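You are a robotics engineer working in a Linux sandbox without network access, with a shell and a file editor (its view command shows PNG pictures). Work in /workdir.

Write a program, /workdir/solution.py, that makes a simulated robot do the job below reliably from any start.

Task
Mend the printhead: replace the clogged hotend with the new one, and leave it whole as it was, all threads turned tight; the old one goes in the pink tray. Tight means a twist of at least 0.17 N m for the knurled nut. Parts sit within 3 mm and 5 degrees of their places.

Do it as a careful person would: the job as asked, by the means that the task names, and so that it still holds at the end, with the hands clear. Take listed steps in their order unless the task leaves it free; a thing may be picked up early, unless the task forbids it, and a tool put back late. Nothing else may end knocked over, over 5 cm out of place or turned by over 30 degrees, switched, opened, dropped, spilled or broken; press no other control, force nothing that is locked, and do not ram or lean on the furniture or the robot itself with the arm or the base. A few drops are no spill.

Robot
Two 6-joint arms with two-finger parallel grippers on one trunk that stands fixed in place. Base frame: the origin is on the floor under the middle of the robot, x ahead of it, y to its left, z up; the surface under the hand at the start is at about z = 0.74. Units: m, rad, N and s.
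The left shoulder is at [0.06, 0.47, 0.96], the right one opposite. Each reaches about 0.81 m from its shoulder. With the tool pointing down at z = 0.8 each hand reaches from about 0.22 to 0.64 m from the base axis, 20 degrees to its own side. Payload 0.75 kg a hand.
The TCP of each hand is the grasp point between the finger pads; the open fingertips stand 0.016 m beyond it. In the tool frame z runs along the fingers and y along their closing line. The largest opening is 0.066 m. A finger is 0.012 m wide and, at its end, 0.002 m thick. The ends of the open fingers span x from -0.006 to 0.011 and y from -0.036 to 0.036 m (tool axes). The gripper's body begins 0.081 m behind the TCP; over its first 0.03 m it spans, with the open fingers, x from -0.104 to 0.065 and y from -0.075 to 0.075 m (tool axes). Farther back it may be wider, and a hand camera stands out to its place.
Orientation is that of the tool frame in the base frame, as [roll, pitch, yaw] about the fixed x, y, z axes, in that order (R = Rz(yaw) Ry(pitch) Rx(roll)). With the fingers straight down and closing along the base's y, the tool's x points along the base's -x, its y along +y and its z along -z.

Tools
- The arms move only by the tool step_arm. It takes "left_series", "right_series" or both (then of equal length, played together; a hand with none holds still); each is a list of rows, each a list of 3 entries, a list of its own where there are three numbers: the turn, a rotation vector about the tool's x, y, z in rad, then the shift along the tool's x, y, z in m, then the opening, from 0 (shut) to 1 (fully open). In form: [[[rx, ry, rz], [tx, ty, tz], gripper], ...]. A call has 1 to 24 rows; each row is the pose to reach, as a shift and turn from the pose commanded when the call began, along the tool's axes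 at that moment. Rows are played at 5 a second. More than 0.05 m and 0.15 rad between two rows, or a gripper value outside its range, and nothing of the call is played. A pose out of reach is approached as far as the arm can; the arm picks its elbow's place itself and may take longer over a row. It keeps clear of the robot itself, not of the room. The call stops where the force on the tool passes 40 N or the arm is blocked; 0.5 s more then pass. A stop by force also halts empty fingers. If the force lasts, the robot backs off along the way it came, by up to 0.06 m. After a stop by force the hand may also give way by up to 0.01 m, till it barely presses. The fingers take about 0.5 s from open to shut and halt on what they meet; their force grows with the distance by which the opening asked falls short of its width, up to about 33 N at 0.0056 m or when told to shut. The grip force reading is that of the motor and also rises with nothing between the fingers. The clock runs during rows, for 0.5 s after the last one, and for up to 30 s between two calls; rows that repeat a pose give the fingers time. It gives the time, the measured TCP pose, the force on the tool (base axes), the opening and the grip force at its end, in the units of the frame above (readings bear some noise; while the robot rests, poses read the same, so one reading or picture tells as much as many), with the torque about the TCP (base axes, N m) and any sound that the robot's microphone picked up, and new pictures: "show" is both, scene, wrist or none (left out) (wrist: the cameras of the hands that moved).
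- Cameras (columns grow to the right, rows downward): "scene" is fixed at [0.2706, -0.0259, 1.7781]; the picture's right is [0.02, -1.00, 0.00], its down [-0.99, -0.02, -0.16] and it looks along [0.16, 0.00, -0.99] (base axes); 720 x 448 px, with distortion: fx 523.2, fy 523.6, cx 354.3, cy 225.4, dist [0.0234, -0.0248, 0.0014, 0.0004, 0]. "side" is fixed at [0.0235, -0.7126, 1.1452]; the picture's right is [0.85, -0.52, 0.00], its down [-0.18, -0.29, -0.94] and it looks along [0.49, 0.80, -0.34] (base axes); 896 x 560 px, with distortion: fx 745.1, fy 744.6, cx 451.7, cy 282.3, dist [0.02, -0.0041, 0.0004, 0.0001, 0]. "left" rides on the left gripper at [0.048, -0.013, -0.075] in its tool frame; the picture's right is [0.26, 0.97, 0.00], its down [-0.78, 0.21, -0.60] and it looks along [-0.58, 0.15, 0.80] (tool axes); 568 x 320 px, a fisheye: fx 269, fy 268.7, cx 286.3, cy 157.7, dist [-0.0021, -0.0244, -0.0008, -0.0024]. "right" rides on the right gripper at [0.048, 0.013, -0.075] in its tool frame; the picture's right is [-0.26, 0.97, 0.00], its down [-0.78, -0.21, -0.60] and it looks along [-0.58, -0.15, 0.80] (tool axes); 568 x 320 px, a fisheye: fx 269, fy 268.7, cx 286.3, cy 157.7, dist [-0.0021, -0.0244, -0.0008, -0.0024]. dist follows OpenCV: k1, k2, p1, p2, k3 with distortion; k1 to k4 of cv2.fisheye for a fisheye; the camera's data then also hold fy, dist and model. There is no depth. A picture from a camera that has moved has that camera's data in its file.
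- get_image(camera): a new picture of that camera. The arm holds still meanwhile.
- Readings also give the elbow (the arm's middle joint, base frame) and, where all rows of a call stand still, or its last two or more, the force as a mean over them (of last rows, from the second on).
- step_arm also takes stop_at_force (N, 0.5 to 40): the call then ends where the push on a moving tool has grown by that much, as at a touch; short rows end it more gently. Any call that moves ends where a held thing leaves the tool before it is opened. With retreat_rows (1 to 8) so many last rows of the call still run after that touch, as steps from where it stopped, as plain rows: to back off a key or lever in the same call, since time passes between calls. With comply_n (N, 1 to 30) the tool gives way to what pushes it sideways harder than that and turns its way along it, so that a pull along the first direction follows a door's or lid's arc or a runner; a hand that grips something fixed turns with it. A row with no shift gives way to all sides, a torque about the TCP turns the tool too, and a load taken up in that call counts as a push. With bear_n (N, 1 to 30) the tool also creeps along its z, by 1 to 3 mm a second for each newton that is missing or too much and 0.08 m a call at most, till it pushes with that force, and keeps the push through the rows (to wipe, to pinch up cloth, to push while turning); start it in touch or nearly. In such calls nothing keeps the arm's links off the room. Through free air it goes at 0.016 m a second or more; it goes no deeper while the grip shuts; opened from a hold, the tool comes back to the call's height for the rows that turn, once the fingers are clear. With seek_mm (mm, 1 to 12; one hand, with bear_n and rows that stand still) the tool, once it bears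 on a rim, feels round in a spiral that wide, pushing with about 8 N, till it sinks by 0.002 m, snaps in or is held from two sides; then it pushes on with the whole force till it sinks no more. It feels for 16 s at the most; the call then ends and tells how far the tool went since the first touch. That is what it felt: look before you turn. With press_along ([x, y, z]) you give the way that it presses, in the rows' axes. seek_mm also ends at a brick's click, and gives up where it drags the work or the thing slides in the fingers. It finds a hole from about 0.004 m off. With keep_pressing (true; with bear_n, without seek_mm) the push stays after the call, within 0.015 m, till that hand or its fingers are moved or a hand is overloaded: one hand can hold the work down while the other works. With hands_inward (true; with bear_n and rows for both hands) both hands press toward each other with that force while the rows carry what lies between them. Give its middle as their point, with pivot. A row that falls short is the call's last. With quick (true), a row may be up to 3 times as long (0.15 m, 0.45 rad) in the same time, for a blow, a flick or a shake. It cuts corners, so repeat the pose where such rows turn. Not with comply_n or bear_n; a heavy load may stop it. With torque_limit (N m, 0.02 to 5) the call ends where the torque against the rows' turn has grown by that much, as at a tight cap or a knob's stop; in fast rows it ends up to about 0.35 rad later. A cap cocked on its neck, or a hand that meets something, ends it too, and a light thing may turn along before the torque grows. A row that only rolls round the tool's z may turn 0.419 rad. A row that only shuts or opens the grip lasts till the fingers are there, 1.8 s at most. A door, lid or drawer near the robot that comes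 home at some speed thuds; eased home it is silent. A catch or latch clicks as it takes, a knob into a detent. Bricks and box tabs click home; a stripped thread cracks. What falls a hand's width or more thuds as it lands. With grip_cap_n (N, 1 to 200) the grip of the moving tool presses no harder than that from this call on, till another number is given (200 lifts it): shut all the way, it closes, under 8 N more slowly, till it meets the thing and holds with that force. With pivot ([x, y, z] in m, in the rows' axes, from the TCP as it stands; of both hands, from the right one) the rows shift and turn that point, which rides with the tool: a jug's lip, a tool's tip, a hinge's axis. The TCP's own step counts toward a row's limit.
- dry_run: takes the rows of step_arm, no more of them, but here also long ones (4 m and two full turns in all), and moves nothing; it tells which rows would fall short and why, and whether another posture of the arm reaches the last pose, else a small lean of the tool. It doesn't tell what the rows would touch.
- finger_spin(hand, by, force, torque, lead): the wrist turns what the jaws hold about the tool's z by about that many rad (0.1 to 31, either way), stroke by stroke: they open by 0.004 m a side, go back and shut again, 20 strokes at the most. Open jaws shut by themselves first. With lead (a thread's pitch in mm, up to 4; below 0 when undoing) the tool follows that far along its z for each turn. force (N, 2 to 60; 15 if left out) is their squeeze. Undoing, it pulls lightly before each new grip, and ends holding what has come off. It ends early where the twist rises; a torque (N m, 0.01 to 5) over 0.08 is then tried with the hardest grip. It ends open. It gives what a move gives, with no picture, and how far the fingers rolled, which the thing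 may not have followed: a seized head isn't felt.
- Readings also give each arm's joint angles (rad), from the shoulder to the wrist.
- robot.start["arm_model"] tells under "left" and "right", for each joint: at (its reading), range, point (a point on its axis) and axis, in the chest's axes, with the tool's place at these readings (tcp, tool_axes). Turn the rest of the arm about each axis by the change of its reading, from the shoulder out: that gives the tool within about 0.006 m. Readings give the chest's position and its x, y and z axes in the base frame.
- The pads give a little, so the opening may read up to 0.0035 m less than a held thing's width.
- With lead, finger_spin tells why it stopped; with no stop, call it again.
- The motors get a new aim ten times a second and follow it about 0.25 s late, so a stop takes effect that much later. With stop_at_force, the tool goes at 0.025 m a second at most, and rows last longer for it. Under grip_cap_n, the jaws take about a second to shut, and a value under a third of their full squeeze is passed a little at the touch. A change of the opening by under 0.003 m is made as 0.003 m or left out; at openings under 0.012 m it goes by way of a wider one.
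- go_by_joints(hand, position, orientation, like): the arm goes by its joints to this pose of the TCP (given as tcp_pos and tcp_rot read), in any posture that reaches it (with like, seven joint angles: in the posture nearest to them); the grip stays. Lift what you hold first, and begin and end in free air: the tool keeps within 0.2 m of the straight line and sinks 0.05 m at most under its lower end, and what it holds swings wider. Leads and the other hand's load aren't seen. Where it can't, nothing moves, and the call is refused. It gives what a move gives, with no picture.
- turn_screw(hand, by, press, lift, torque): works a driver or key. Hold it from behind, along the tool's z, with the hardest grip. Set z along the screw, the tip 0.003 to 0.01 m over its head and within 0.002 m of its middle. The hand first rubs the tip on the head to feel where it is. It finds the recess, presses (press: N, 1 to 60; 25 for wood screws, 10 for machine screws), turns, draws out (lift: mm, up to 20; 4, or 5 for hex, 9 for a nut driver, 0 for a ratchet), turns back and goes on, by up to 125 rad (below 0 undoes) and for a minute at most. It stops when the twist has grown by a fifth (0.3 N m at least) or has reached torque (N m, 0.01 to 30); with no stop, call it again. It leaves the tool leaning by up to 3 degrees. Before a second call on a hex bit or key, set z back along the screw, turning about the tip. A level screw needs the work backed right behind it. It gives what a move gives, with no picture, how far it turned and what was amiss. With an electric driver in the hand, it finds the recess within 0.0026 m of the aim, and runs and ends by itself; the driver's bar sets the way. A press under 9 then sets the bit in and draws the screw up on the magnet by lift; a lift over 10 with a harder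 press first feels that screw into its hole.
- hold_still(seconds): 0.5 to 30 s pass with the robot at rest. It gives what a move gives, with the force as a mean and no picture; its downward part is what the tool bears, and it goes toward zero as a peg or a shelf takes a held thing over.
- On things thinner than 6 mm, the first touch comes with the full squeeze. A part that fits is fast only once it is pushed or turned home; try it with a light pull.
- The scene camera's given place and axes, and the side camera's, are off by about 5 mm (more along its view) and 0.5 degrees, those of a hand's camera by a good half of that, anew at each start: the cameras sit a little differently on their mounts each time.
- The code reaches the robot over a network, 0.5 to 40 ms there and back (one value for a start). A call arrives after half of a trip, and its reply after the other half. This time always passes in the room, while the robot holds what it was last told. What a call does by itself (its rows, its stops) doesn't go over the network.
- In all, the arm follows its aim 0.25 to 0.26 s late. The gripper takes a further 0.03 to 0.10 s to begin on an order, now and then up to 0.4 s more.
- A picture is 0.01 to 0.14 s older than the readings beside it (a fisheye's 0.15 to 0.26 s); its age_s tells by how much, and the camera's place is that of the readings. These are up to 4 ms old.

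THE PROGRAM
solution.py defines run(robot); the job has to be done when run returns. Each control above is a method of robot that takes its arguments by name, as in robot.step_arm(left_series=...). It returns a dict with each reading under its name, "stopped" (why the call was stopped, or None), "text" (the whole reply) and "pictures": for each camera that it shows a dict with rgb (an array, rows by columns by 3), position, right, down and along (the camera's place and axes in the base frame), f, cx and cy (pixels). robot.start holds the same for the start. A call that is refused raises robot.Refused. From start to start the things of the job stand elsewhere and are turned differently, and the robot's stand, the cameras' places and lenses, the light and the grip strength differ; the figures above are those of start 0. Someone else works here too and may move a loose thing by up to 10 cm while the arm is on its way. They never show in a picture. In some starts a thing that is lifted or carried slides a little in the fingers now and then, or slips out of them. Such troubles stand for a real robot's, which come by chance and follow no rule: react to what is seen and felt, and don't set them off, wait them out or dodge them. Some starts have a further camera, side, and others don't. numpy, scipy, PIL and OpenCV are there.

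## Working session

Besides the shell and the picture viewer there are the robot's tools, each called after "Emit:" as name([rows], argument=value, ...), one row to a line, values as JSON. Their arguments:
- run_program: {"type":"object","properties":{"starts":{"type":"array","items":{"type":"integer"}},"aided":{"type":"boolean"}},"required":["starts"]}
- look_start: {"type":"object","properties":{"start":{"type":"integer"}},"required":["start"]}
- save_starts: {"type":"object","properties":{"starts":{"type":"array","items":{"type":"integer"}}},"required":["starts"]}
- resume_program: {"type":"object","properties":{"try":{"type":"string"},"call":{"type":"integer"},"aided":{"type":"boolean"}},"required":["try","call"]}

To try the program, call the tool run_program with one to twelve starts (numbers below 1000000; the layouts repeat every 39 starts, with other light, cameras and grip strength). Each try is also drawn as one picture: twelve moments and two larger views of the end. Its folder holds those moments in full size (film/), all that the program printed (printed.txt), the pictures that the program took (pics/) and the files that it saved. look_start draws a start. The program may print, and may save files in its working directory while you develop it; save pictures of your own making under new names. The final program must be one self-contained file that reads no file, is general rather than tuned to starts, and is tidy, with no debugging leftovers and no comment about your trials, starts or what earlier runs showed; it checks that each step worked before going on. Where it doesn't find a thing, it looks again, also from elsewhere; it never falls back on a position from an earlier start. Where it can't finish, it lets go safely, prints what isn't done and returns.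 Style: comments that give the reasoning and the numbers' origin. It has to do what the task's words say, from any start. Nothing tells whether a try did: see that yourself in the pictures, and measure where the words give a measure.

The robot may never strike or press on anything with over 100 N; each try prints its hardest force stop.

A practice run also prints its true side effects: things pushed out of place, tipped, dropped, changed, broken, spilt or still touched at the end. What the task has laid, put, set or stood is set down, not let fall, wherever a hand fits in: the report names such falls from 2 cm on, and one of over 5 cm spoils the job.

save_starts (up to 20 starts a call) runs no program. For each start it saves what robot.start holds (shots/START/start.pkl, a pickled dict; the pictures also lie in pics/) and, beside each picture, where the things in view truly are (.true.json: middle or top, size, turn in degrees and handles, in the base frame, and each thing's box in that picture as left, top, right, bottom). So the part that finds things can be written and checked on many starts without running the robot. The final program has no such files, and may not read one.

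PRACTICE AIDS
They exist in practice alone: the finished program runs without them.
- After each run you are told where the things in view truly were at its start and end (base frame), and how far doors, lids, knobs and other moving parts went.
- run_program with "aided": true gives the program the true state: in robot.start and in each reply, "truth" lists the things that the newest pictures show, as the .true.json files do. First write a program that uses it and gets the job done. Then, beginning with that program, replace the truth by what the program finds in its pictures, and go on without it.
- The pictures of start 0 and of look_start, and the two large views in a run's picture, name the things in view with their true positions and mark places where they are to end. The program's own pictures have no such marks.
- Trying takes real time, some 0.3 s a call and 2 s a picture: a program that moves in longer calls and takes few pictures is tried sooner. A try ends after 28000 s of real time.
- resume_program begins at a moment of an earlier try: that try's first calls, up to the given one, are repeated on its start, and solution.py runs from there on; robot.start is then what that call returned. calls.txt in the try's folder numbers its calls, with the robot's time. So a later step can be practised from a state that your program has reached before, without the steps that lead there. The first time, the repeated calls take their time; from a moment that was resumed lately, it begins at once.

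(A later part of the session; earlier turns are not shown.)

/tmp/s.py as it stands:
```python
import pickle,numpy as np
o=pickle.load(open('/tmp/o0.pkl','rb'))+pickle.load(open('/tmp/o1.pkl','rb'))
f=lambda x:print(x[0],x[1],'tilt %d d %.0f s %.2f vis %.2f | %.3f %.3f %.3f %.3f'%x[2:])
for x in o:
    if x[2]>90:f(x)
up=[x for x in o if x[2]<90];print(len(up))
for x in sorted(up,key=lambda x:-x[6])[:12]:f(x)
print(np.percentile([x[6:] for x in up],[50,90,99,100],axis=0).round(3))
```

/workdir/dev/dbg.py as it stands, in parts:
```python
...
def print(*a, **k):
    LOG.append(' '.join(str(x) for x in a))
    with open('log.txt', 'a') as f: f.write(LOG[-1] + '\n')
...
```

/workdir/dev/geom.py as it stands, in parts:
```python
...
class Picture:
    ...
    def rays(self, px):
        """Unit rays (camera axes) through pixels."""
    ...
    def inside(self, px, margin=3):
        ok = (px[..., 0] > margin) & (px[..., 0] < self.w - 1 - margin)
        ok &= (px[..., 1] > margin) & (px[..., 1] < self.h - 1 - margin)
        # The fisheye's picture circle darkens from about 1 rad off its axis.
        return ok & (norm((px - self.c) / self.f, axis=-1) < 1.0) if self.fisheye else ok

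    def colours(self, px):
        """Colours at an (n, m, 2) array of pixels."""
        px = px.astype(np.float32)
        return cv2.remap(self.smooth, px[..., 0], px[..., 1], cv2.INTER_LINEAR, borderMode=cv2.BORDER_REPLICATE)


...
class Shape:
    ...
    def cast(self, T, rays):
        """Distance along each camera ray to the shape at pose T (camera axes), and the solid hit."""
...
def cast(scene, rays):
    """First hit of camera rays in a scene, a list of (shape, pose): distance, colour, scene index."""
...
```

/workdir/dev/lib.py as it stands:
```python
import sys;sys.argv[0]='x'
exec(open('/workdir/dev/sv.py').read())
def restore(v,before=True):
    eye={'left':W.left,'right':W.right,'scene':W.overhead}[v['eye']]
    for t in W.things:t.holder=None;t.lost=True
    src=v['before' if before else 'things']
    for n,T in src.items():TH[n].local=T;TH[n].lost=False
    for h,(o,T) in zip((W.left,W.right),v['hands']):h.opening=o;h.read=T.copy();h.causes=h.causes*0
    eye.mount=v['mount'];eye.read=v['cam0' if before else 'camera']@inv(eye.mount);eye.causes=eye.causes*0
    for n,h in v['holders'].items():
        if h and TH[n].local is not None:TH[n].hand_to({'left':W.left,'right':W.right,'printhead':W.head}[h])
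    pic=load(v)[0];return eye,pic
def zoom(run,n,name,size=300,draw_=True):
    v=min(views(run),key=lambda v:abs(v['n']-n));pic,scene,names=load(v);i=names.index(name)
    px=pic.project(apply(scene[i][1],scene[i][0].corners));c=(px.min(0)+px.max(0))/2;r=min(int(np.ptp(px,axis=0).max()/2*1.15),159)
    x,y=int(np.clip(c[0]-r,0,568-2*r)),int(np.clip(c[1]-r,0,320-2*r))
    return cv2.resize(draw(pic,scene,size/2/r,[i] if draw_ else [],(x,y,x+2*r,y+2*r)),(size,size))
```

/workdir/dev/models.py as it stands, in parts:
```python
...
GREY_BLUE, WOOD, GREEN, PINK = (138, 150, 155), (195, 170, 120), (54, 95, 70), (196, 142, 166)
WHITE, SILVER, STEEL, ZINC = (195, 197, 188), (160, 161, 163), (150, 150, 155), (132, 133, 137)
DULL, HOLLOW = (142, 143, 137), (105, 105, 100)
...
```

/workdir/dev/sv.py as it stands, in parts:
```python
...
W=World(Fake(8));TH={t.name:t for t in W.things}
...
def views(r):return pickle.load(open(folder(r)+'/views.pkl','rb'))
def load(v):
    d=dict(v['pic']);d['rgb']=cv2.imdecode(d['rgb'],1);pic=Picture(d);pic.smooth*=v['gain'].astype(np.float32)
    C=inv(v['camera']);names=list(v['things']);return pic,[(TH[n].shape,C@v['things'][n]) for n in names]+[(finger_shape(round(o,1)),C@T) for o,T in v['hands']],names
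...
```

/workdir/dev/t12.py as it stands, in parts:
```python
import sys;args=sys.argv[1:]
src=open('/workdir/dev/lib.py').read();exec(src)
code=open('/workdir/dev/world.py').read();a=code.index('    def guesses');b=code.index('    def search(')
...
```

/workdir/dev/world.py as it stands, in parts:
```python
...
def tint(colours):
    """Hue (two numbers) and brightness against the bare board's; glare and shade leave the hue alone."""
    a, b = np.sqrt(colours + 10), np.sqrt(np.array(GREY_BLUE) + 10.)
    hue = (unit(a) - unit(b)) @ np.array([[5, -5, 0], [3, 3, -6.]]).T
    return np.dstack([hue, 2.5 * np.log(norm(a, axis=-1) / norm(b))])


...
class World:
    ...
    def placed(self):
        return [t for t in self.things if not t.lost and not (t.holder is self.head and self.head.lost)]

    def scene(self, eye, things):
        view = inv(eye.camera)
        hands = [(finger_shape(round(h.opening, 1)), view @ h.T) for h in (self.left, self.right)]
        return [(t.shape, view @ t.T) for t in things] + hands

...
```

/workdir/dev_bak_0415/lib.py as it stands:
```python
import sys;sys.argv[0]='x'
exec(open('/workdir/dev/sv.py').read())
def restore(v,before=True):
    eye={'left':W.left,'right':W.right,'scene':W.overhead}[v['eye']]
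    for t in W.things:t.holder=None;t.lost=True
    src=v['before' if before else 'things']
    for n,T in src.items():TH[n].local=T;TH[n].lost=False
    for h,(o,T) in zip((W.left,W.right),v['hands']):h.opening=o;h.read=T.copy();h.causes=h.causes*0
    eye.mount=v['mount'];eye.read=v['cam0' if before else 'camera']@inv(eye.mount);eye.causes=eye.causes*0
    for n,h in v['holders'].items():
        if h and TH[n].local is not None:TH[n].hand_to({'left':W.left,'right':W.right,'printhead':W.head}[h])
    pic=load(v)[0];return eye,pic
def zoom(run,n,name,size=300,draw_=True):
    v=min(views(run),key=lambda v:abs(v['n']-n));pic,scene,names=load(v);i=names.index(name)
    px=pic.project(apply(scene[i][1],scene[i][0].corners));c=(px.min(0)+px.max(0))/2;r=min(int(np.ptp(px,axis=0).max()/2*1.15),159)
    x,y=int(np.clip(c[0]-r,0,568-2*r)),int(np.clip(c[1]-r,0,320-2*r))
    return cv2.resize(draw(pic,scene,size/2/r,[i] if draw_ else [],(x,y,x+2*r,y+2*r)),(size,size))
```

Emit:
run_program(starts=[506,507,508,509,510,511], aided=true)

```text
start 506: the program ran to its end; ended at 1520 s after 293 calls; force stops 0; side effects: none; picture: runs/040_start506/film.png
truly, at the start (base frame, m): printhead middle [0.426, 0.101, 0.781], turned -91.0 degrees; new hotend middle [0.396, 0.326, 0.757], turned -55.0 degrees; clamp bar middle [0.421, 0.101, 0.798], turned -91.0 degrees; fan duct middle [0.378, 0.102, 0.801], turned -91.0 degrees; head cover middle [0.421, 0.101, 0.802], turned -91.0 degrees; clogged hotend middle [0.403, 0.101, 0.785], turned -91.0 degrees; pink tray top [0.336, -0.167, 0.753], turned -91.0 degrees; scrap tray middle [0.336, -0.167, 0.759], turned -91.0 degrees; print head kit board middle [0.421, 0.101, 0.748], turned -91.0 degrees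; print head leaflet middle [0.729, -0.01, 0.873], turned -81.0 degrees
truly, at the end (base frame, m): printhead middle [0.426, 0.101, 0.781], turned -91.0 degrees; new hotend middle [0.396, 0.326, 0.757], turned -55.0 degrees; clamp bar middle [0.421, 0.101, 0.798], turned -91.0 degrees; fan duct middle [0.378, 0.102, 0.801], turned -91.0 degrees; knurled nut middle [0.422, 0.135, 0.81], turned -91.0 degrees; knurled nut middle [0.421, 0.067, 0.81], turned -91.0 degrees; head cover middle [0.604, 0.307, 0.77], turned -46.0 degrees; clogged hotend middle [0.403, 0.101, 0.785], turned -91.0 degrees; pink tray top [0.336, -0.168, 0.753], turned -91.0 degrees; scrap tray middle [0.336, -0.168, 0.759], turned -91.0 degrees
== 2 call 9 t 31 cpu 40: take the cover off | ind
    try:_find(s,hand,thing)
        ~~~~~^^^^^^^^^^^^^^
  File "solution.py", line 1417, in find
    raise Trouble('the %s was not found' % thing.name)
<run_path>.Trouble: the cover was not found
 | troubles 8

start 507: the program ran to its end; ended at 1684 s after 375 calls; force stops 0; side effects: none; picture: runs/040_start507/film.png
truly, at the start (base frame, m): printhead middle [0.484, 0.057, 0.781], turned -91.0 degrees; new hotend middle [0.511, 0.248, 0.76], turned 171.0 degrees; fan duct middle [0.436, 0.057, 0.801], turned -91.0 degrees; head cover middle [0.479, 0.057, 0.802], turned -91.0 degrees; clogged hotend middle [0.461, 0.057, 0.785], turned -91.0 degrees; pink tray top [0.394, -0.212, 0.753], turned -91.0 degrees; scrap tray middle [0.394, -0.212, 0.759], turned -91.0 degrees; print head kit board middle [0.479, 0.057, 0.748], turned -91.0 degrees
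truly, at the end (base frame, m): printhead middle [0.484, 0.056, 0.781], turned -91.0 degrees; new hotend middle [0.456, 0.236, 0.757], turned 179.0 degrees; clamp bar middle [0.479, 0.056, 0.798], turned -91.0 degrees; fan duct middle [0.436, 0.057, 0.801], turned -91.0 degrees; knurled nut middle [0.48, 0.09, 0.81], turned -91.0 degrees; knurled nut middle [0.478, 0.022, 0.81], turned -91.0 degrees; head cover middle [0.649, 0.282, 0.77], turned -74.0 degrees; clogged hotend middle [0.461, 0.057, 0.785], turned -91.0 degrees; pink tray top [0.394, -0.212, 0.753], turned -91.0 degrees; scrap tray middle [0.394, -0.212, 0.759], turned -91.0 degrees; print head kit board middle [0.479, 0.057, 0.748], turned -91.0 degrees
== 2 call 37 t 98 cpu 62: take the cover off | TOO LONG | troubles 6

start 508: the program ran to its end; ended at 1647 s after 754 calls; force stops 0; side effects: none; picture: runs/040_start508/film.png
truly, at the start (base frame, m): printhead middle [0.495, 0.135, 0.781], turned -46.0 degrees; new hotend middle [0.335, 0.289, 0.757], turned -126.0 degrees; clamp bar middle [0.491, 0.131, 0.798], turned -46.0 degrees; fan duct middle [0.461, 0.101, 0.801], turned -46.0 degrees; head cover middle [0.491, 0.131, 0.802], turned -46.0 degrees; clogged hotend middle [0.478, 0.119, 0.785], turned -46.0 degrees; pink tray top [0.623, -0.118, 0.753], turned -46.0 degrees; print head kit board middle [0.491, 0.131, 0.748], turned -46.0 degrees
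truly, at the end (base frame, m): printhead middle [0.495, 0.135, 0.781], turned -46.0 degrees; new hotend middle [0.335, 0.288, 0.757], turned -125.0 degrees; clamp bar middle [0.247, 0.313, 0.753], turned -62.0 degrees; fan duct middle [0.263, 0.225, 0.757], turned 43.0 degrees; knurled nut middle [0.36, 0.148, 0.756], turned -96.0 degrees; knurled nut middle [0.295, 0.162, 0.756], turned 14.0 degrees; head cover middle [0.472, 0.481, 0.761], turned -4.0 degrees; clogged hotend middle [0.548, 0.015, 0.757], turned 90.0 degrees; pink tray top [0.623, -0.118, 0.753], turned -46.0 degrees; print head kit board middle [0.491, 0.131, 0.748], turned -46.0 degrees
== 7 call 509 t 1152 cpu 466: lay the clogged hotend in the tray | ile "solution.py", line 1564, in best_pinch
    raise Trouble('the %s lies where the fingers cannot take it' % thing.name)
<run_path>.Trouble: the clogged hotend lies where the fingers cannot take it
 | troubles 17

start 509: the program ran to its end; ended at 2376 s after 371 calls; force stops 0; side effects: none; picture: runs/040_start509/film.png
truly, at the start (base frame, m): printhead middle [0.429, 0.059, 0.781], turned -91.0 degrees; new hotend middle [0.441, 0.267, 0.762], turned 35.0 degrees; fan duct middle [0.381, 0.06, 0.801], turned -91.0 degrees; head cover middle [0.424, 0.059, 0.802], turned -91.0 degrees; clogged hotend middle [0.406, 0.059, 0.785], turned -91.0 degrees; pink tray top [0.339, -0.21, 0.753], turned -91.0 degrees; scrap tray middle [0.339, -0.21, 0.759], turned -91.0 degrees; print head kit board middle [0.424, 0.059, 0.748], turned -91.0 degrees; print head leaflet middle [0.721, 0.162, 0.873], turned -98.0 degrees
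truly, at the end (base frame, m): printhead middle [0.429, 0.059, 0.781], turned -91.0 degrees; new hotend middle [0.44, 0.265, 0.76], turned 33.0 degrees; clamp bar middle [0.424, 0.059, 0.798], turned -91.0 degrees; fan duct middle [0.381, 0.059, 0.801], turned -91.0 degrees; knurled nut middle [0.424, 0.093, 0.81], turned -91.0 degrees; knurled nut middle [0.423, 0.025, 0.81], turned -91.0 degrees; head cover middle [0.224, 0.33, 0.761], turned 65.0 degrees; clogged hotend middle [0.406, 0.059, 0.785], turned -91.0 degrees; pink tray top [0.339, -0.21, 0.753], turned -91.0 degrees; print head kit board middle [0.424, 0.059, 0.748], turned -91.0 degrees; scrap tray middle [0.339, -0.21, 0.759], turned -91.0 degrees; print head leaflet middle [0.721, 0.162, 0.873], turned -98.0 degrees
== 2 call 9 t 32 cpu 42: take the cover off | TOO LONG | troubles 6

start 510: the program ran to its end; ended at 2008 s after 348 calls; force stops 0; side effects: head cover on the floor; picture: runs/040_start510/film.png
truly, at the start (base frame, m): printhead middle [0.404, 0.118, 0.781], turned -90.0 degrees; new hotend middle [0.403, 0.312, 0.761], turned 145.0 degrees; fan duct middle [0.356, 0.118, 0.801], turned -90.0 degrees; head cover middle [0.399, 0.118, 0.802], turned -90.0 degrees; clogged hotend middle [0.381, 0.118, 0.785], turned -90.0 degrees; pink tray top [0.319, -0.152, 0.753], turned -90.0 degrees; scrap tray middle [0.319, -0.152, 0.759], turned -90.0 degrees; print head kit board middle [0.399, 0.118, 0.748], turned -90.0 degrees; print head leaflet middle [0.743, 0.164, 0.873], turned -74.0 degrees
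truly, at the end (base frame, m): 
== 2 call 9 t 33 cpu 43: take the cover off | TOO LONG | troubles 7

start 511: the program ran to its end; ended at 1692 s after 339 calls; force stops 0; side effects: none; picture: runs/040_start511/film.png
truly, at the start (base frame, m): printhead middle [0.452, 0.132, 0.781], turned -91.0 degrees; new hotend middle [0.458, 0.348, 0.762], turned 101.0 degrees; fan duct middle [0.404, 0.133, 0.801], turned -91.0 degrees; head cover middle [0.447, 0.132, 0.802], turned -91.0 degrees; clogged hotend middle [0.429, 0.133, 0.785], turned -91.0 degrees; pink tray top [0.361, -0.136, 0.753], turned -91.0 degrees; scrap tray middle [0.361, -0.136, 0.759], turned -91.0 degrees; print head kit board middle [0.447, 0.132, 0.748], turned -91.0 degrees
truly, at the end (base frame, m): printhead middle [0.498, 0.178, 0.781], turned -113.0 degrees; new hotend middle [0.458, 0.348, 0.762], turned 100.0 degrees; clamp bar middle [0.493, 0.18, 0.798], turned -113.0 degrees; fan duct middle [0.453, 0.197, 0.801], turned -113.0 degrees; knurled nut middle [0.506, 0.211, 0.81], turned 18.0 degrees; knurled nut middle [0.48, 0.148, 0.81], turned -113.0 degrees; head cover middle [0.512, 0.566, 0.764], turned 1.0 degrees; clogged hotend middle [0.476, 0.187, 0.785], turned -113.0 degrees; pink tray top [0.361, -0.136, 0.753], turned -91.0 degrees; scrap tray middle [0.361, -0.136, 0.759], turned -91.0 degrees
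== 2 call 9 t 32 cpu 41: take the cover off | ind
    try:_find(s,hand,thing)
        ~~~~~^^^^^^^^^^^^^^
  File "solution.py", line 1417, in find
    raise Trouble('the %s was not found' % thing.name)
<run_path>.Trouble: the cover was not found
 | troubles 8
```

```bash
cd /workdir; for s in 506 507 509 510 511; do echo == $s; grep -h 'DROP \|FIND\|pinch\|rough\|!!' runs/040_start$s/log.txt | cut -c1-110 | head -9; done; echo; grep -h 'DROP \|FIND\|pinch\|rough\|!!\|^==' runs/040_start508/log.txt | cut -c1-110 | head -80
```

```text
== 506
   FIND 9 new hotend tilt 9 true 0 off [2.7 3.4 3.2] at [-224.  -31.   11.]
DROP 41 cover [-198.8  113.8  112.8] tilt 52
  43 !! the cover slipped out of the fingers 
   FIND 79 cover tilt 0 true 174 off [-29.3  23.8   2.5] at [-229.  142.   24.]
  79 !! the cover was not found 
   FIND 113 cover tilt 0 true 174 off [-29.3  23.8   2.5] at [-229.  143.   24.]
  113 !! the cover was not found 
   FIND 146 cover tilt 0 true 174 off [-29.3  23.8   2.5] at [-229.  143.   24.]
  146 !! the cover was not found 
== 507
   FIND 9 new hotend tilt 91 true 90 off [-1.9  8.  -0.7] at [-194.   30.   10.]
  9 pinch new hotend 1.12 90.77 22.77
   FIND 37 new hotend tilt 2 true 180 off [-2.1  7.2  1. ] at [-181.  -27.    9.]
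DROP 70 cover [-202.5  109.4  107.7] tilt 38
  72 !! the cover slipped out of the fingers 
   FIND 108 cover tilt 0 true 170 off [-253.9  104.3    2.5] at [-319.  -88.   24.]
  108 !! the cover was not found 
   FIND 118 cover tilt 103 true 170 off [-304.4   72.8   17.4] at [-287. -140.   38.]
  118 pinch cover 1.27 103.23 23.22
== 509
   FIND 9 new hotend tilt 13 true 12 off [ 8.5 -5.7  0.3] at [-211.   14.   13.]
DROP 43 cover [-170.1  -94.4  123. ] tilt 54
  45 !! the cover slipped out of the fingers 
   FIND 65 cover tilt 19 true 90 off [ 273.5 -360.7   28. ] at [83. 68. 40.]
  65 !! the cover lies where the fingers cannot take it 
   FIND 84 cover tilt 62 true 90 off [ 161.8 -352.7   52.1] at [ 78. -43.  64.]
  84 pinch cover 0.65 62.04 12.04
   FIND 121 cover tilt 62 true 90 off [ 161.8 -352.7   52.1] at [ 78. -44.  64.]
  121 !! the cover was not found 
== 510
   FIND 9 new hotend tilt 12 true 8 off [-1.1 -9.1  1.7] at [-195.    4.   14.]
DROP 40 cover [-280.2  -45.2  107.6] tilt 49
  42 !! the cover slipped out of the fingers 
   FIND 47 cover tilt 180 true 180 off [-0.2 -9.4 -0.4] at [-300.   28.   24.]
  47 pinch cover 2.91 180.01 60.00
  60 !! the cover slipped out of the fingers 
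  97 !! the cover was not found 
  119 pinch cover 1.22 97.40 23.40
  138 pinch cover 2.08 98.70 40.70
== 511
   FIND 9 new hotend tilt 11 true 9 off [ 0.2 -6.5  0.2] at [-219.    7.   13.]
DROP 45 cover [-79.9  75.9 121.7] tilt 58
  47 !! the cover slipped out of the fingers 
   FIND 52 cover tilt 177 true 180 off [-67.9 -47.3   0.8] at [-185.   38.   25.]
  52 pinch cover 2.90 177.18 61.18
   FIND 107 cover tilt 60 true 180 off [ -75.9 -121.1   15.4] at [-311. -109.   30.]
  107 !! the cover was not found 
   FIND 142 cover tilt 60 true 180 off [ -75.9 -121.2   15.3] at [-311. -112.   30.]
  142 !! the cover was not found 

== 0 call 0 t 0 cpu 1: find the printhead
== 1 call 4 t 6 cpu 18: find the new hotend
   FIND 9 new hotend tilt 1 true 0 off [-13.3  12.6   0.4] at [-224.   -2.    8.]
== 2 call 9 t 33 cpu 43: take the cover off
DROP 44 cover [-170.   105.1  116.7] tilt 57
  46 !! the cover slipped out of the fingers 
   FIND 75 cover tilt 0 true 90 off [-100.6 -434.    11.5] at [  -4. -145.   24.]
  75 !! the cover was not found 
   FIND 84 cover tilt 11 true 90 off [   4.6 -557.7   17.9] at [ 158. -157.   30.]
  84 !! the cover lies where the fingers cannot take it 
   FIND 90 cover tilt 7 true 90 off [   9.1 -541.    17.3] at [ 150. -141.   29.]
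== 3 call 90 t 351 cpu 239: take the fan duct off
DROP 103 fan duct [-54.1 -76.5 103.8] tilt 68
  105 !! the fan duct slipped out of the fingers 
   FIND 115 fan duct tilt 180 true 180 off [-13.5  12.5   0.1] at [-136. -125.    8.]
  115 pinch fan duct 3.41 180.01 86.01
   FIND 135 fan duct tilt 180 true 180 off [-14.3  12.3   0.1] at [-316.  -61.    8.]
  135 pinch fan duct 3.14 180.01 70.01
   FIND 159 fan duct tilt 0 true 0 off [-14.1  11.7   0.1] at [-314.   10.    8.]
== 4 call 175 t 520 cpu 288: take the left nut off
DROP 273 left nut [-104.    -0.6   94.9] tilt 48
  275 !! the left nut slipped out of the fingers 
   FIND 281 left nut tilt 90 true 90 off [-11.7  11.4  -1. ] at [-84. -85.  12.]
  281 pinch left nut 1.01 90.01 14.00
  292 !! the left nut slipped out of the fingers 
  297 rough 0.02
   FIND 297 left nut tilt 0 true 0 off [-12.9  11.6   0.5] at [-104.  -83.    8.]
== 5 call 297 t 744 cpu 365: take the right nut off
DROP 375 right nut [-284.1   37.7  111. ] tilt 52
  377 !! the right nut slipped out of the fingers 
   FIND 383 right nut tilt 90 true 180 off [-16.9  17.    5. ] at [-250.   25.   12.]
  383 pinch right nut 1.16 90.01 12.00
  391 rough 0.14
   FIND 391 right nut tilt 180 true 180 off [-11.6  13.8   0.5] at [-244.   26.    8.]
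  391 pinch right nut 3.75 180.01 82.01
  394 rough 0.22
  396 rough 0.29
   FIND 413 right nut tilt 97 true 90 off [-12.8  12.9  -0.2] at [-163. -112.   13.]
  413 pinch right nut 1.51 96.78 36.78
  433 rough 0.02
   FIND 433 right nut tilt 0 true 0 off [-13.1  12.3   0.5] at [-294.  -62.    8.]
  436 rough 0.03
  438 rough 0.05
  450 rough 0.04
== 6 call 450 t 1064 cpu 454: take the clamp bar off
DROP 464 clamp bar [-83.8 102.9 100.2] tilt 81
  466 !! the clamp bar slipped out of the fingers 
   FIND 472 clamp bar tilt 24 true 173 off [-13.   13.1   5.8] at [-51. 113.  15.]
  483 !! the fingers closed to 0 mm on the clamp bar 
   FIND 489 clamp bar tilt 17 true 173 off [-12.6  14.9   2. ] at [-37. 112.  11.]
== 7 call 509 t 1152 cpu 466: lay the clogged hotend in the tray
DROP 523 clogged hotend [  14.4 -113.7   80.1] tilt 1
  525 !! the clogged hotend slipped out of the fingers 
   FIND 531 clogged hotend tilt 0 true 0 off [-13.2  12.6   0. ] at [  32. -104.    8.]
   FIND 540 clogged hotend tilt 0 true 0 off [-12.7  12.5   0. ] at [ -17. -122.    8.]
  564 !! the clogged hotend lies where the fingers cannot take it 
   FIND 569 clogged hotend tilt 0 true 0 off [-13.6  14.4   0. ] at [123. -40.   8.]
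  593 !! the clogged hotend lies where the fingers cannot take it 
   FIND 598 clogged hotend tilt 0 true 0 off [-13.6  15.    0. ] at [122. -41.   8.]
  620 pinch clogged hotend 4.87 0.00 0.39
  630 !! the right arm was stopped: out of reach 
  664 !! the clogged hotend lies where the fingers cannot take it 
   FIND 669 clogged hotend tilt 0 true 0 off [-14.4  14.9   0. ] at [125. -40.   8.]
  696 !! the clogged hotend lies where the fingers cannot take it 
   FIND 701 clogged hotend tilt 0 true 0 off [-14.5  14.8   0. ] at [123. -41.   8.]
  726 !! the clogged hotend lies where the fingers cannot take it 
   FIND 731 clogged hotend tilt 0 true 0 off [-14.   14.8   0. ] at [124. -39.   8.]
  754 !! the clogged hotend lies where the fingers cannot take it 
    grip, width, _ = self.best_pinch(hand, thing)
  File "solution.py", line 1564, in best_pinch
```

View /workdir/runs/040_start511/film.png

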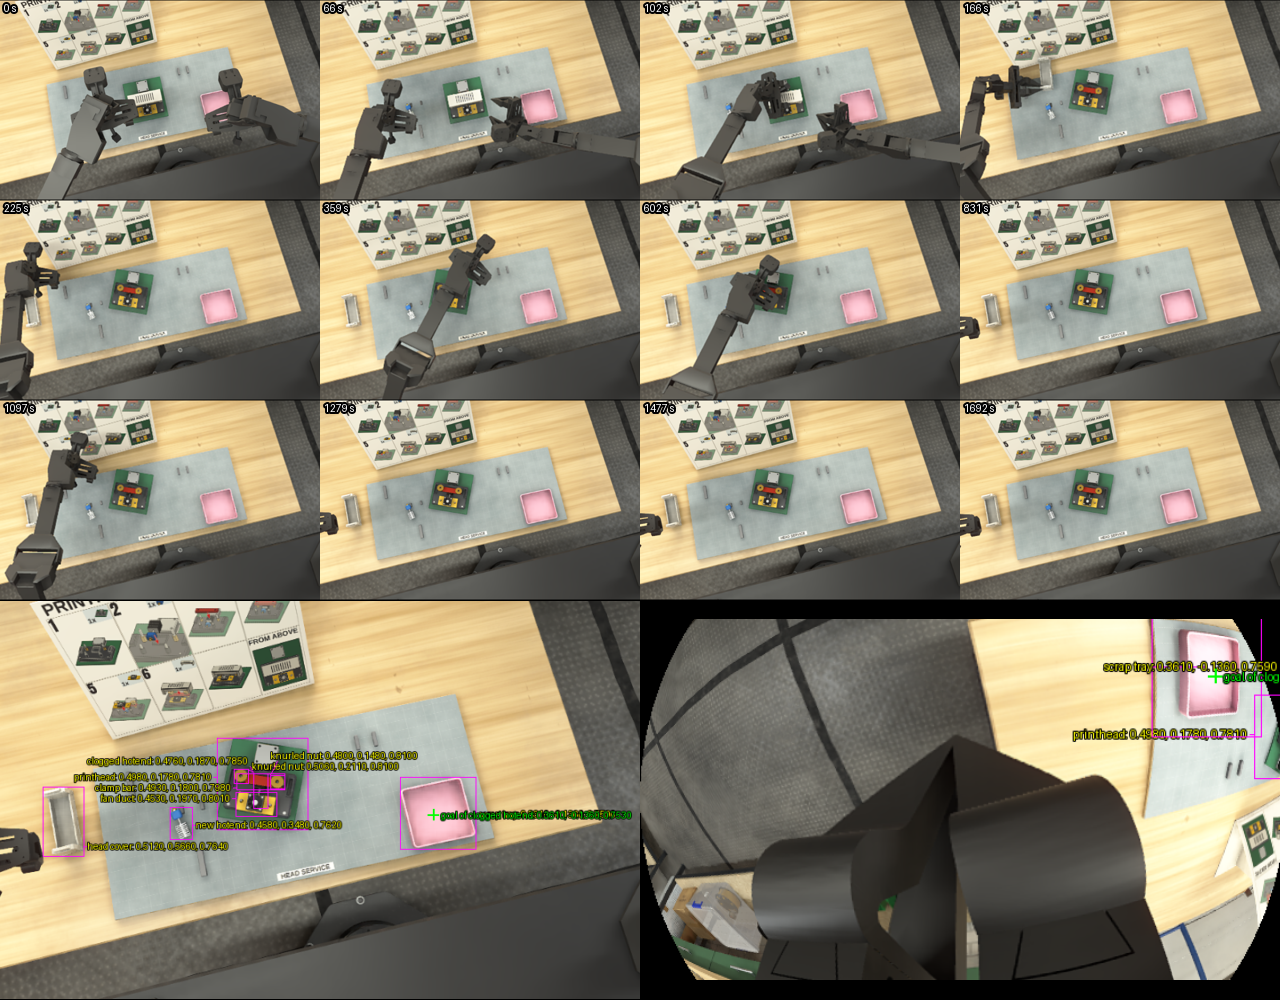

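```bash
cd /workdir; awk '/^== 7/,/ 664 /' runs/040_start508/log.txt | grep -v '^    [0-9]* [lrs] ' | cut -c1-190 | head -60; grep -h 'meeting' runs/03[5-8]_*/log.txt | awk '{print $3}' | sort -n | tr '\n' ' '; grep -H 'meeting' runs/03[0-8]_*/log.txt | awk '$4>30' | cut -c1-120
```

```text
== 7 call 509 t 1152 cpu 466: lay the clogged hotend in the tray
  509 meeting 164.66 [  12.7 -114.9    0.     0.    -0.   105.7]
DROP 523 clogged hotend [  14.4 -113.7   80.1] tilt 1
  525 !! the clogged hotend slipped out of the fingers 
  531 found clogged hotend 0.92 0 [  13.1 -108.     0.    -0.    -0.   103.4]
  531 seat clogged hotend [  14.3 -108.2  -28.     0.    -0.   103.5]
   FIND 531 clogged hotend tilt 0 true 0 off [-13.2  12.6   0. ] at [  32. -104.    8.]
  531 meeting 231.32 [107.4 -52.9   0.   -0.   -0.  135.7]
  536 found clogged hotend 0.86 0 [ -35.1 -125.1    0.    -0.    -0.   101.1]
  540 found clogged hotend 0.91 0 [ -35.2 -125.5    0.    -0.    -0.   101.4]
  540 seat clogged hotend [ -34.9 -125.8  -28.     0.    -0.   101.4]
   FIND 540 clogged hotend tilt 0 true 0 off [-12.7  12.5   0. ] at [ -17. -122.    8.]
  547 settle 1 [-1.3  0.7 -2.1  0.1  0.4  0.3] [-0.8  0.4  0.4  0.1 -0.2  0.2]
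  558 down [-2.1 -3.   3.1 -0.7  0.5  0. ] [ 0.9 -1.9  6.5] [ 0.   0.7 -0.2  0.4 -0.  -0.1]
  564 !! the clogged hotend lies where the fingers cannot take it 
  569 found clogged hotend 0.82 0 [108.2 -51.6   0.   -0.   -0.  135.1]
  569 seat clogged hotend [110.3 -52.4 -28.    0.   -0.  135.2]
   FIND 569 clogged hotend tilt 0 true 0 off [-13.6  14.4   0. ] at [123. -40.   8.]
  569 meeting 312.92 [107.4 -52.9   0.   -0.   -0.  135.7]
  579 settle 2 [ 1.4  1.8 -0.2 -0.   0.2  0.1] [ 0.3  0.7 -0.5 -0.1  0.1  0.1]
  587 down [-1.2 -0.8  1.  -0.   0.2  0.2] [-13.2  17.    6.5] [ 0.1  0.6 -0.  -0.3 -0.4  0. ]
  593 !! the clogged hotend lies where the fingers cannot take it 
  598 found clogged hotend 0.83 0 [106.3 -52.5   0.   -0.   -0.  134.7]
  598 seat clogged hotend [109.2 -53.2 -28.    0.   -0.  134.9]
   FIND 598 clogged hotend tilt 0 true 0 off [-13.6  15.    0. ] at [122. -41.   8.]
  598 meeting 311.78 [107.4 -52.9   0.   -0.    0.  135.7]
  614 down [-0.5 -0.6  0.6 -0.   0.1  0.2] [-5.3  6.1  6. ] [ 0.   0.5  0.3 -0.2 -0.6  0. ]
  620 pinch clogged hotend 4.87 0.00 0.39
  629 settle 4 [ 2.8 -2.5 -0.6 -0.1 -0.3 -0.1] [-0.7 -0.1 -0.3  0.8  0.3 -0.1]
   [630] right hand out of reach, approached as far as the arm can: row 2 (row 2: joint 2 at its end (1 is at the shoulder); short by 0.006 m and 0.0 rad)
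  630 !! the right arm was stopped: out of reach 
  635 meeting 338.56 [107.4 -52.9  -0.   -0.   -0.  135.7]
  639 slot clogged hotend 2
  643 settle 2 [1.4 1.7 0.6 0.1 0.1 0.1] [-0.4 -0.8 -0.8 -0.8  0.5  0.1]
  649 settle 4 [-2.1  0.8 -0.1 -0.1  0.1  0.1] [-0.1  0.7  1.   0.1 -0.6  0.1]
  658 down [-3.1 -2.8  2.1 -0.6  0.7 -0.1] [-2.8  2.2  6.4] [ 0.   0.4  0.7 -0.1 -0.4  0.3]
  664 !! the clogged hotend lies where the fingers cannot take it 
0.00 0.00 0.00 0.00 0.00 0.00 0.00 0.00 0.00 0.00 0.00 0.00 0.00 0.00 0.00 0.00 0.00 0.00 0.31 0.83 2.09 2.09 2.09 2.09 2.09 2.09 2.09 2.09 2.09 2.27 3.57 3.90 3.91 3.91 3.91 3.91 3.91 10.35 14.89 30.97 60.21 87.01 452.67 453.01 453.44 453.59 453.78 454.32 457.05 runs/030_start1/log.txt:  247 meeting 34.24 [  77.3 -122.7    0.     0.     0.   135. ]
runs/035_start1/log.txt:  264 meeting 30.97 [  77.3 -122.7    0.     0.    -0.   135. ]
runs/038_start458/log.txt:  297 meeting 87.01 [158.9 -14.3   0.   -0.    0.  -29.5]
runs/038_start471/log.txt:  384 meeting 457.05 [140.9 -15.6   0.   -0.    0.  149.8]
runs/038_start471/log.txt:  386 meeting 453.78 [140.9 -15.6   0.    0.   -0.  149.8]
runs/038_start471/log.txt:  388 meeting 453.59 [140.9 -15.6   0.    0.    0.  149.8]
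runs/038_start471/log.txt:  390 meeting 452.67 [140.9 -15.6   0.    0.    0.  149.8]
runs/038_start471/log.txt:  392 meeting 454.32 [140.9 -15.6   0.    0.   -0.  149.8]
runs/038_start471/log.txt:  394 meeting 453.01 [140.9 -15.6   0.    0.   -0.  149.8]
runs/038_start471/log.txt:  396 meeting 453.44 [140.9 -15.6   0.    0.    0.  149.8]
runs/038_start472/log.txt:  318 meeting 60.21 [171.2  -5.7   0.   -0.    0.  150.7]
```

```bash
cd /workdir; cat > /tmp/d2.py <<'EOF'
import sys;sys.argv=['x']
exec(open('/workdir/dev/lib.py').read())
np.set_printoptions(precision=2)
print('model',tint(np.array([[WOOD,WHITE,DULL]],float))[0])
for r,n in [((39,502),473),((39,502),911),((39,503),78),((39,500),154),((39,501),120),((39,505),96),((38,463),808),((40,510),47),((40,511),52),((40,508),84),((40,508),90),((40,509),65),((40,509),84),((40,507),118)]:
    v=min(views(r),key=lambda v:abs(v['n']-n));eye,pic=restore(v,False);th=W.cover
    px=np.mgrid[10:pic.w:6,10:pic.h:6].reshape(2,-1).T;px=px[pic.inside(px)];things=W.placed()
    _,col,idx=cast(W.scene(eye,things),pic.rays(px));seen=tint(pic.colours(px[None]))[0]
    wood=np.median(seen[(col==WOOD).all(1)],0);c=seen[idx==things.index(th)] if th in things else np.zeros((1,3))
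    print(r,n,'wood',wood,np.percentile(seen[(col==WOOD).all(1),1],(10,25,90)),'cover',np.median(c,0),np.percentile(c[:,1],(10,25,75,90)))
EOF
python3 /tmp/d2.py; python3 dev/sv.py 40,511 "[52,55,57,61,65,72,107]" 1 3
```

```text
model [[ 0.31  0.77  0.11]
 [ 0.1   0.19  0.32]
 [ 0.1   0.18 -0.06]]
(39, 502) 473 wood [0.18 0.38 0.23] [0.17 0.28 0.54] cover [ 0.13  0.17 -0.1 ] [0.02 0.1  0.21 0.23]
(39, 502) 911 wood [0.17 0.38 0.23] [0.18 0.31 0.52] cover [ 0.09  0.14 -0.3 ] [0.1  0.13 0.17 0.18]
(39, 503) 78 wood [0.23 0.52 0.14] [0.17 0.3  0.62] cover [ 0.08  0.13 -0.15] [0.09 0.11 0.15 0.16]
(39, 500) 154 wood [0.22 0.59 0.21] [0.18 0.52 0.69] cover [ 0.11  0.16 -0.44] [0.12 0.15 0.18 0.2 ]
(39, 501) 120 wood [0.23 0.55 0.12] [0.19 0.27 0.66] cover [0.1  0.18 0.08] [0.15 0.17 0.19 0.2 ]
(39, 505) 96 wood [0.26 0.6  0.23] [0.53 0.56 0.66] cover [0.1  0.14 0.27] [0.09 0.11 0.15 0.16]
(38, 463) 808 wood [0.15 0.24 0.21] [0.18 0.21 0.62] cover [0. 0. 0.] [0. 0. 0. 0.]
(40, 510) 47 wood [0.2  0.56 0.23] [0.17 0.5  0.66] cover [ 0.09  0.14 -0.09] [0.08 0.12 0.17 0.18]
(40, 511) 52 wood [0.04 0.18 0.24] [0.01 0.1  0.48] cover [ 0.05  0.11 -0.  ] [0.05 0.09 0.13 0.16]
(40, 508) 84 wood [ 0.15  0.25 -0.01] [0.15 0.16 0.61] cover [0. 0. 0.] [0. 0. 0. 0.]
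(40, 508) 90 wood [ 0.15  0.26 -0.22] [0.16 0.19 0.58] cover [ 0.03  0.03 -0.12] [0.01 0.02 0.16 0.33]
(40, 509) 65 wood [0.12 0.29 0.01] [0.05 0.15 0.64] cover [0. 0. 0.] [0. 0. 0. 0.]
(40, 509) 84 wood [0.25 0.59 0.06] [0.18 0.43 0.66] cover [0.02 0.04 0.08] [0.02 0.03 0.05 0.05]
(40, 507) 118 wood [0.2  0.57 0.22] [0.31 0.49 0.69] cover [ 0.03  0.05 -0.09] [0.02 0.04 0.06 0.5 ]
```

View /workdir/v/a.png

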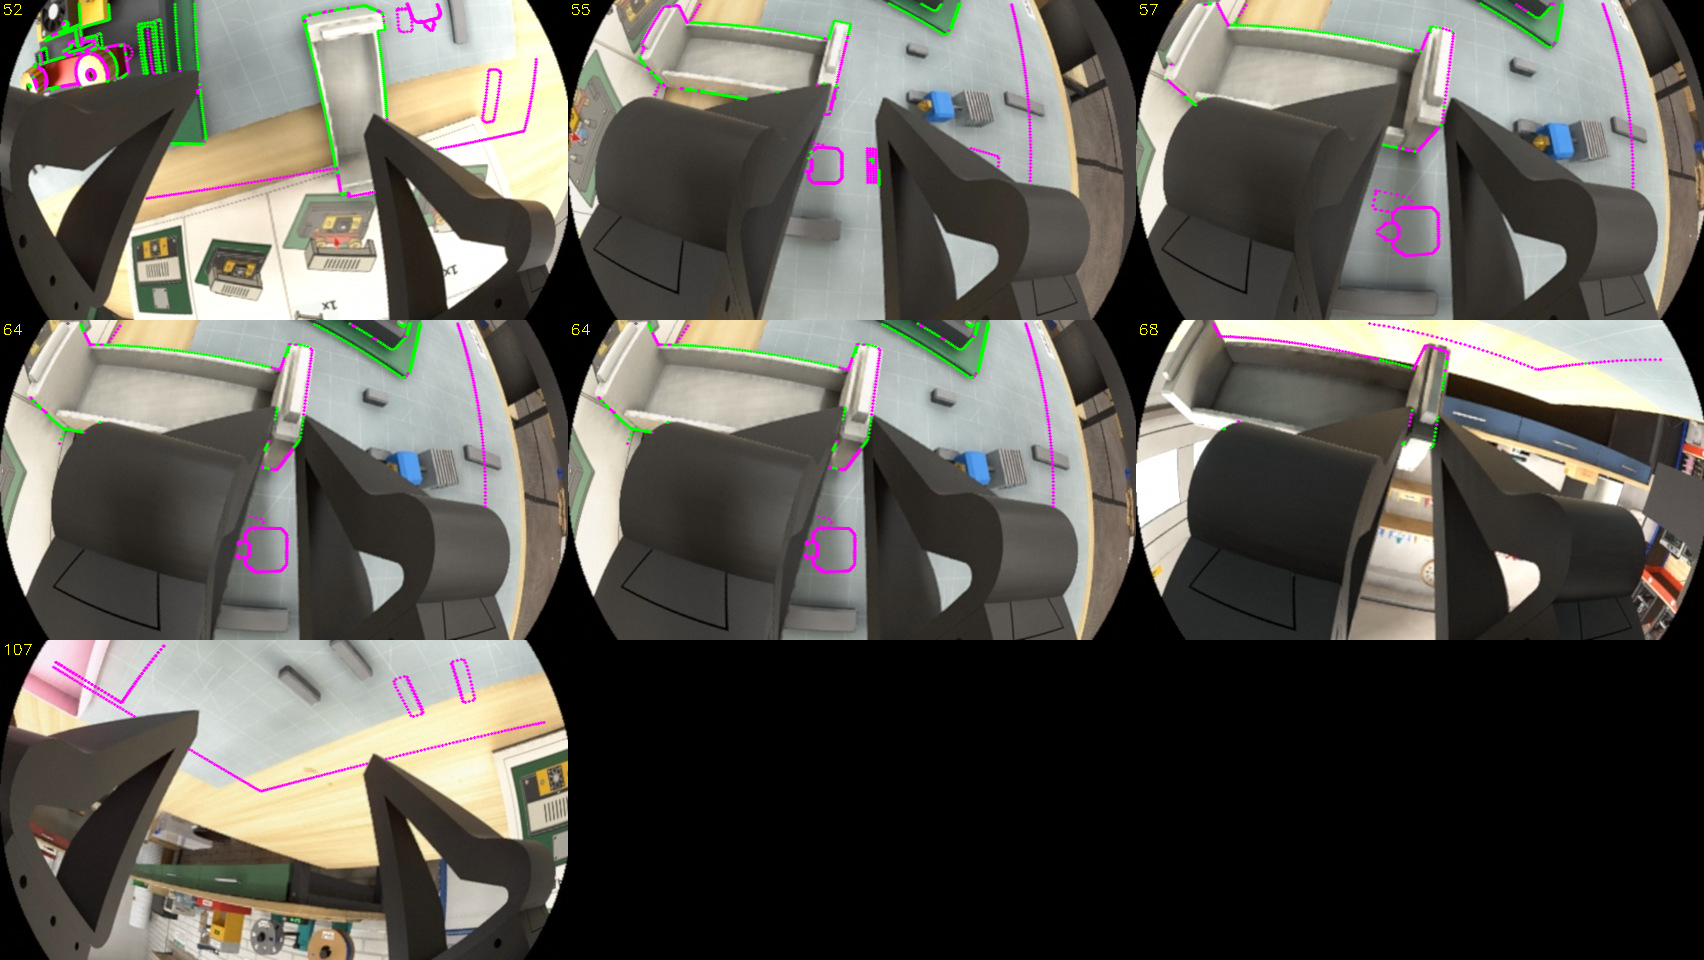

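```bash
cd /workdir; sed -n 1,42p runs/040_start511/log.txt | cut -c1-260; python3 - <<'EOF'
import pickle,numpy as np
V=pickle.load(open('/workdir/runs/040_start511/views.pkl','rb'))
for v in V[:9]:
    t=[t for t in v['truth'] or [] if t['name']=='printhead'];print(v['n'],v['eye'],t and (t[0]['centre'],t[0]['yaw']))
EOF
python3 dev/sv.py 40,511 "[$(python3 -c "
import pickle
print(','.join(str(v['n']) for v in pickle.load(open('/workdir/runs/040_start511/views.pkl','rb'))[:9]))")]" 1 3
```

```text
  0 mount left 0.85 [-1.2 -3.8 -3.8]
  0 mount right 0.91 [0.1 0.  2.1]
== 0 call 0 t 0 cpu 1: find the printhead
DROPS ['cover', 'fan duct', 'right nut', 'clogged hotend', 'clamp bar', 'left nut']
  3 found printhead 0.92 0 [448.9 127.7   0.   -0.   -0.  -91.4]
    4 s head 0.96/1077 brd 0.94/1156 [-1.2 -2.2  0.  -0.  -0.   0.1] | cam 1.2 0.1 w 0.94 m 380
  4 found tray 0.86 0 [270.  -79.5   0.   -0.    0.   -0.2]
  4 slot new hotend 1
  4 found new hotend 0.54 1 [-211.3   -8.2    0.    -0.     0.  -160.9]
   truth new hotend [-216.1    7.2   13. ] 192/9; fan duct [ -0.2 -43.   52. ] 0/0; head cover [ 0.1  0.  53. ] 0/0; clogged hotend [ -0.6 -18.   36. ] 0/0; scrap tray [269.5 -81.3  10. ] 0/0; print head kit board [ 0.1  0.  -1. ] 0/0
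== 1 call 4 t 6 cpu 19: find the new hotend
    6 l new 0.60/341 [-0.   2.3  0.  -0.  -0.  -1.1] cov 0.95/904 duct 0.91/596 old 1.00/14 brd 0.93/414 head 0.82/565 | cam 2.7 3.4 w 0.85 m 856
    9 l cov 0.95/19 duct 0.96/25 brd 0.87/181 head 0.94/168 [-1.  -1.9  0.  -0.  -0.   0.3] | cam 3.1 0.7 w 0.87 m 358
  9 found new hotend 0.95 0 [-212.9  -10.3    2.1    2.    15.7 -167.7]
  9 seat new hotend [-215.    -8.4  -25.9    2.    15.8 -168. ]
   FIND 9 new hotend tilt 11 true 9 off [ 0.2 -6.5  0.2] at [-219.    7.   13.]
   truth 
== 2 call 9 t 32 cpu 41: take the cover off
    12 r new 0.39/84 [-1.5  1.3 -0.  -0.  -0.  -0.2] cov 0.54/399 duct 0.20/81 old 0.30/8 brd 0.43/190 head 0.43/228 [ 0.8  4.5  0.  -0.   0.   0.2] | cam 12.7 2.2 w 0.41 m 326
    12 r new 0.34/75 [-2.1  4.  -0.  -0.   0.  -0.3] cov 0.55/412 duct 0.20/82 old 0.36/10 brd 0.49/214 head 0.45/231 [-0.  11.8  0.  -0.   0.  -0.1] | cam 18.7 2.5 w 0.43 m 342
    12 r new 0.71/143 cov 0.96/558 duct 0.81/268 old 0.30/10 brd 0.72/324 head 0.85/428 [-0.2  3.7  0.  -0.  -0.  -0.5] | cam 12.7 2.4 w 0.82 m 772
  12 stance (-45, 52, -45) 0.52
    15 r new 0.21/99 cov 0.19/52 duct 0.19/79 old 0.15/14 brd 0.45/76 head 0.31/78 [-1.2 -0.9  0.  -0.   0.   1.4] | cam 6.6 3.2 w 0.23 m 106
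    15 r new 0.21/100 cov 0.18/50 duct 0.19/80 old 0.22/16 brd 0.47/81 head 0.32/75 [-2.  -0.3  0.  -0.  -0.   0.6] | cam 9.3 3.2 w 0.23 m 111
    15 r new 0.50/208 cov 0.73/173 duct 0.83/317 old 0.32/27 brd 0.91/138 head 0.80/160 [ 1.5  0.7  0.   0.  -0.   0.1] | cam 12.2 5.4 w 0.68 m 654
    17 r new 0.28/25 cov 0.64/154 duct 0.82/237 bar 0.93/53 old 0.48/67 brd 0.94/66 head 0.75/211 | cam 0.7 0.3 w 0.68 m 562
    24 l new 0.74/232 [ 0.6 -2.4  0.  -0.   0.  -0.1] cov 0.98/815 duct 0.85/333 brd 0.79/141 head 0.66/410 [-1.3 -2.3  0.  -0.   0.   0.2] | cam 2.2 1.1 w 0.82 m 758
    26 l cov 0.95/802 duct 0.73/159 brd 0.58/31 head 0.73/362 | cam 0.7 0.1 w 0.83 m 470
  28 pull 4 [ 8.9 -5.1 -7.5] 0.40 [-3.5 -8.7 31.5]
  29 pull 7 [ -1.4   1.4 -14.2] 0.49 [-3.5 -8.7 31.5]
  30 pull 10 [  2.9  -2.4 -15.3] 0.68 [-3.5 -8.7 31.5]
  31 pull 13 [ -6.4   3.8 -21.3] 0.86 [-3.5 -8.7 31.5]
   [32] heard: pop
  32 pull 16 [ 2.9 -1.  -7.3] 24.08 [-3.5 -8.7 31.5]
    34 l duct 0.69/85 cov 0.87/755 [ 0.1  2.   1.5  6.5  0.4 -0.4] brd 0.68/52 head 0.88/215 | cam 0.7 0.4 w 0.83 m 443
  34 lift [ 6.6 -4.5 -5.2] 17.29 [-5.9 -1.3 19.  -1.   6.6 -0.1]
    40 l duct 0.93/42 cov 0.87/739 brd 0.76/81 head 0.80/246 | cam 2.9 0.2 w 0.83 m 435
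  40 place cover 8.48 [-130.   80.    0.    0.    0.   89.]
DROP 45 cover [-79.9  75.9 121.7] tilt 58
  47 !! the cover slipped out of the fingers 
    50 l tray 0.42/10 new 0.94/468 duct 0.03/16 nL 0.18/46 bar 0.02/4 old 0.16/17 brd 0.79/347 head 0.05/55 [ 2.7  1.9  0.  -0.   0.   0.4] | cam 0.9 1.1 w 0.27 m 363
    50 l tray 0.50/13 new 0.94/464 duct 0.02/14 nL 0.11/28 old 0.12/14 brd 0.86/379 head 0.09/106 [ 3.2  4.8  0.  -0.   0.   8.2] | cam 1.0 1.2 w 0.28 m 382
3 scene ([0.452, 0.132, 0.781], -91.0)
4 scene ([0.452, 0.132, 0.781], -91.0)
6 left ([0.452, 0.132, 0.781], -91.0)
9 left ([0.452, 0.132, 0.781], -91.0)
12 right ([0.452, 0.132, 0.781], -91.0)
15 right ([0.452, 0.132, 0.781], -91.0)
17 right ([0.452, 0.132, 0.781], -91.0)
24 left ([0.452, 0.132, 0.781], -91.0)
26 left ([0.452, 0.132, 0.781], -91.0)
```

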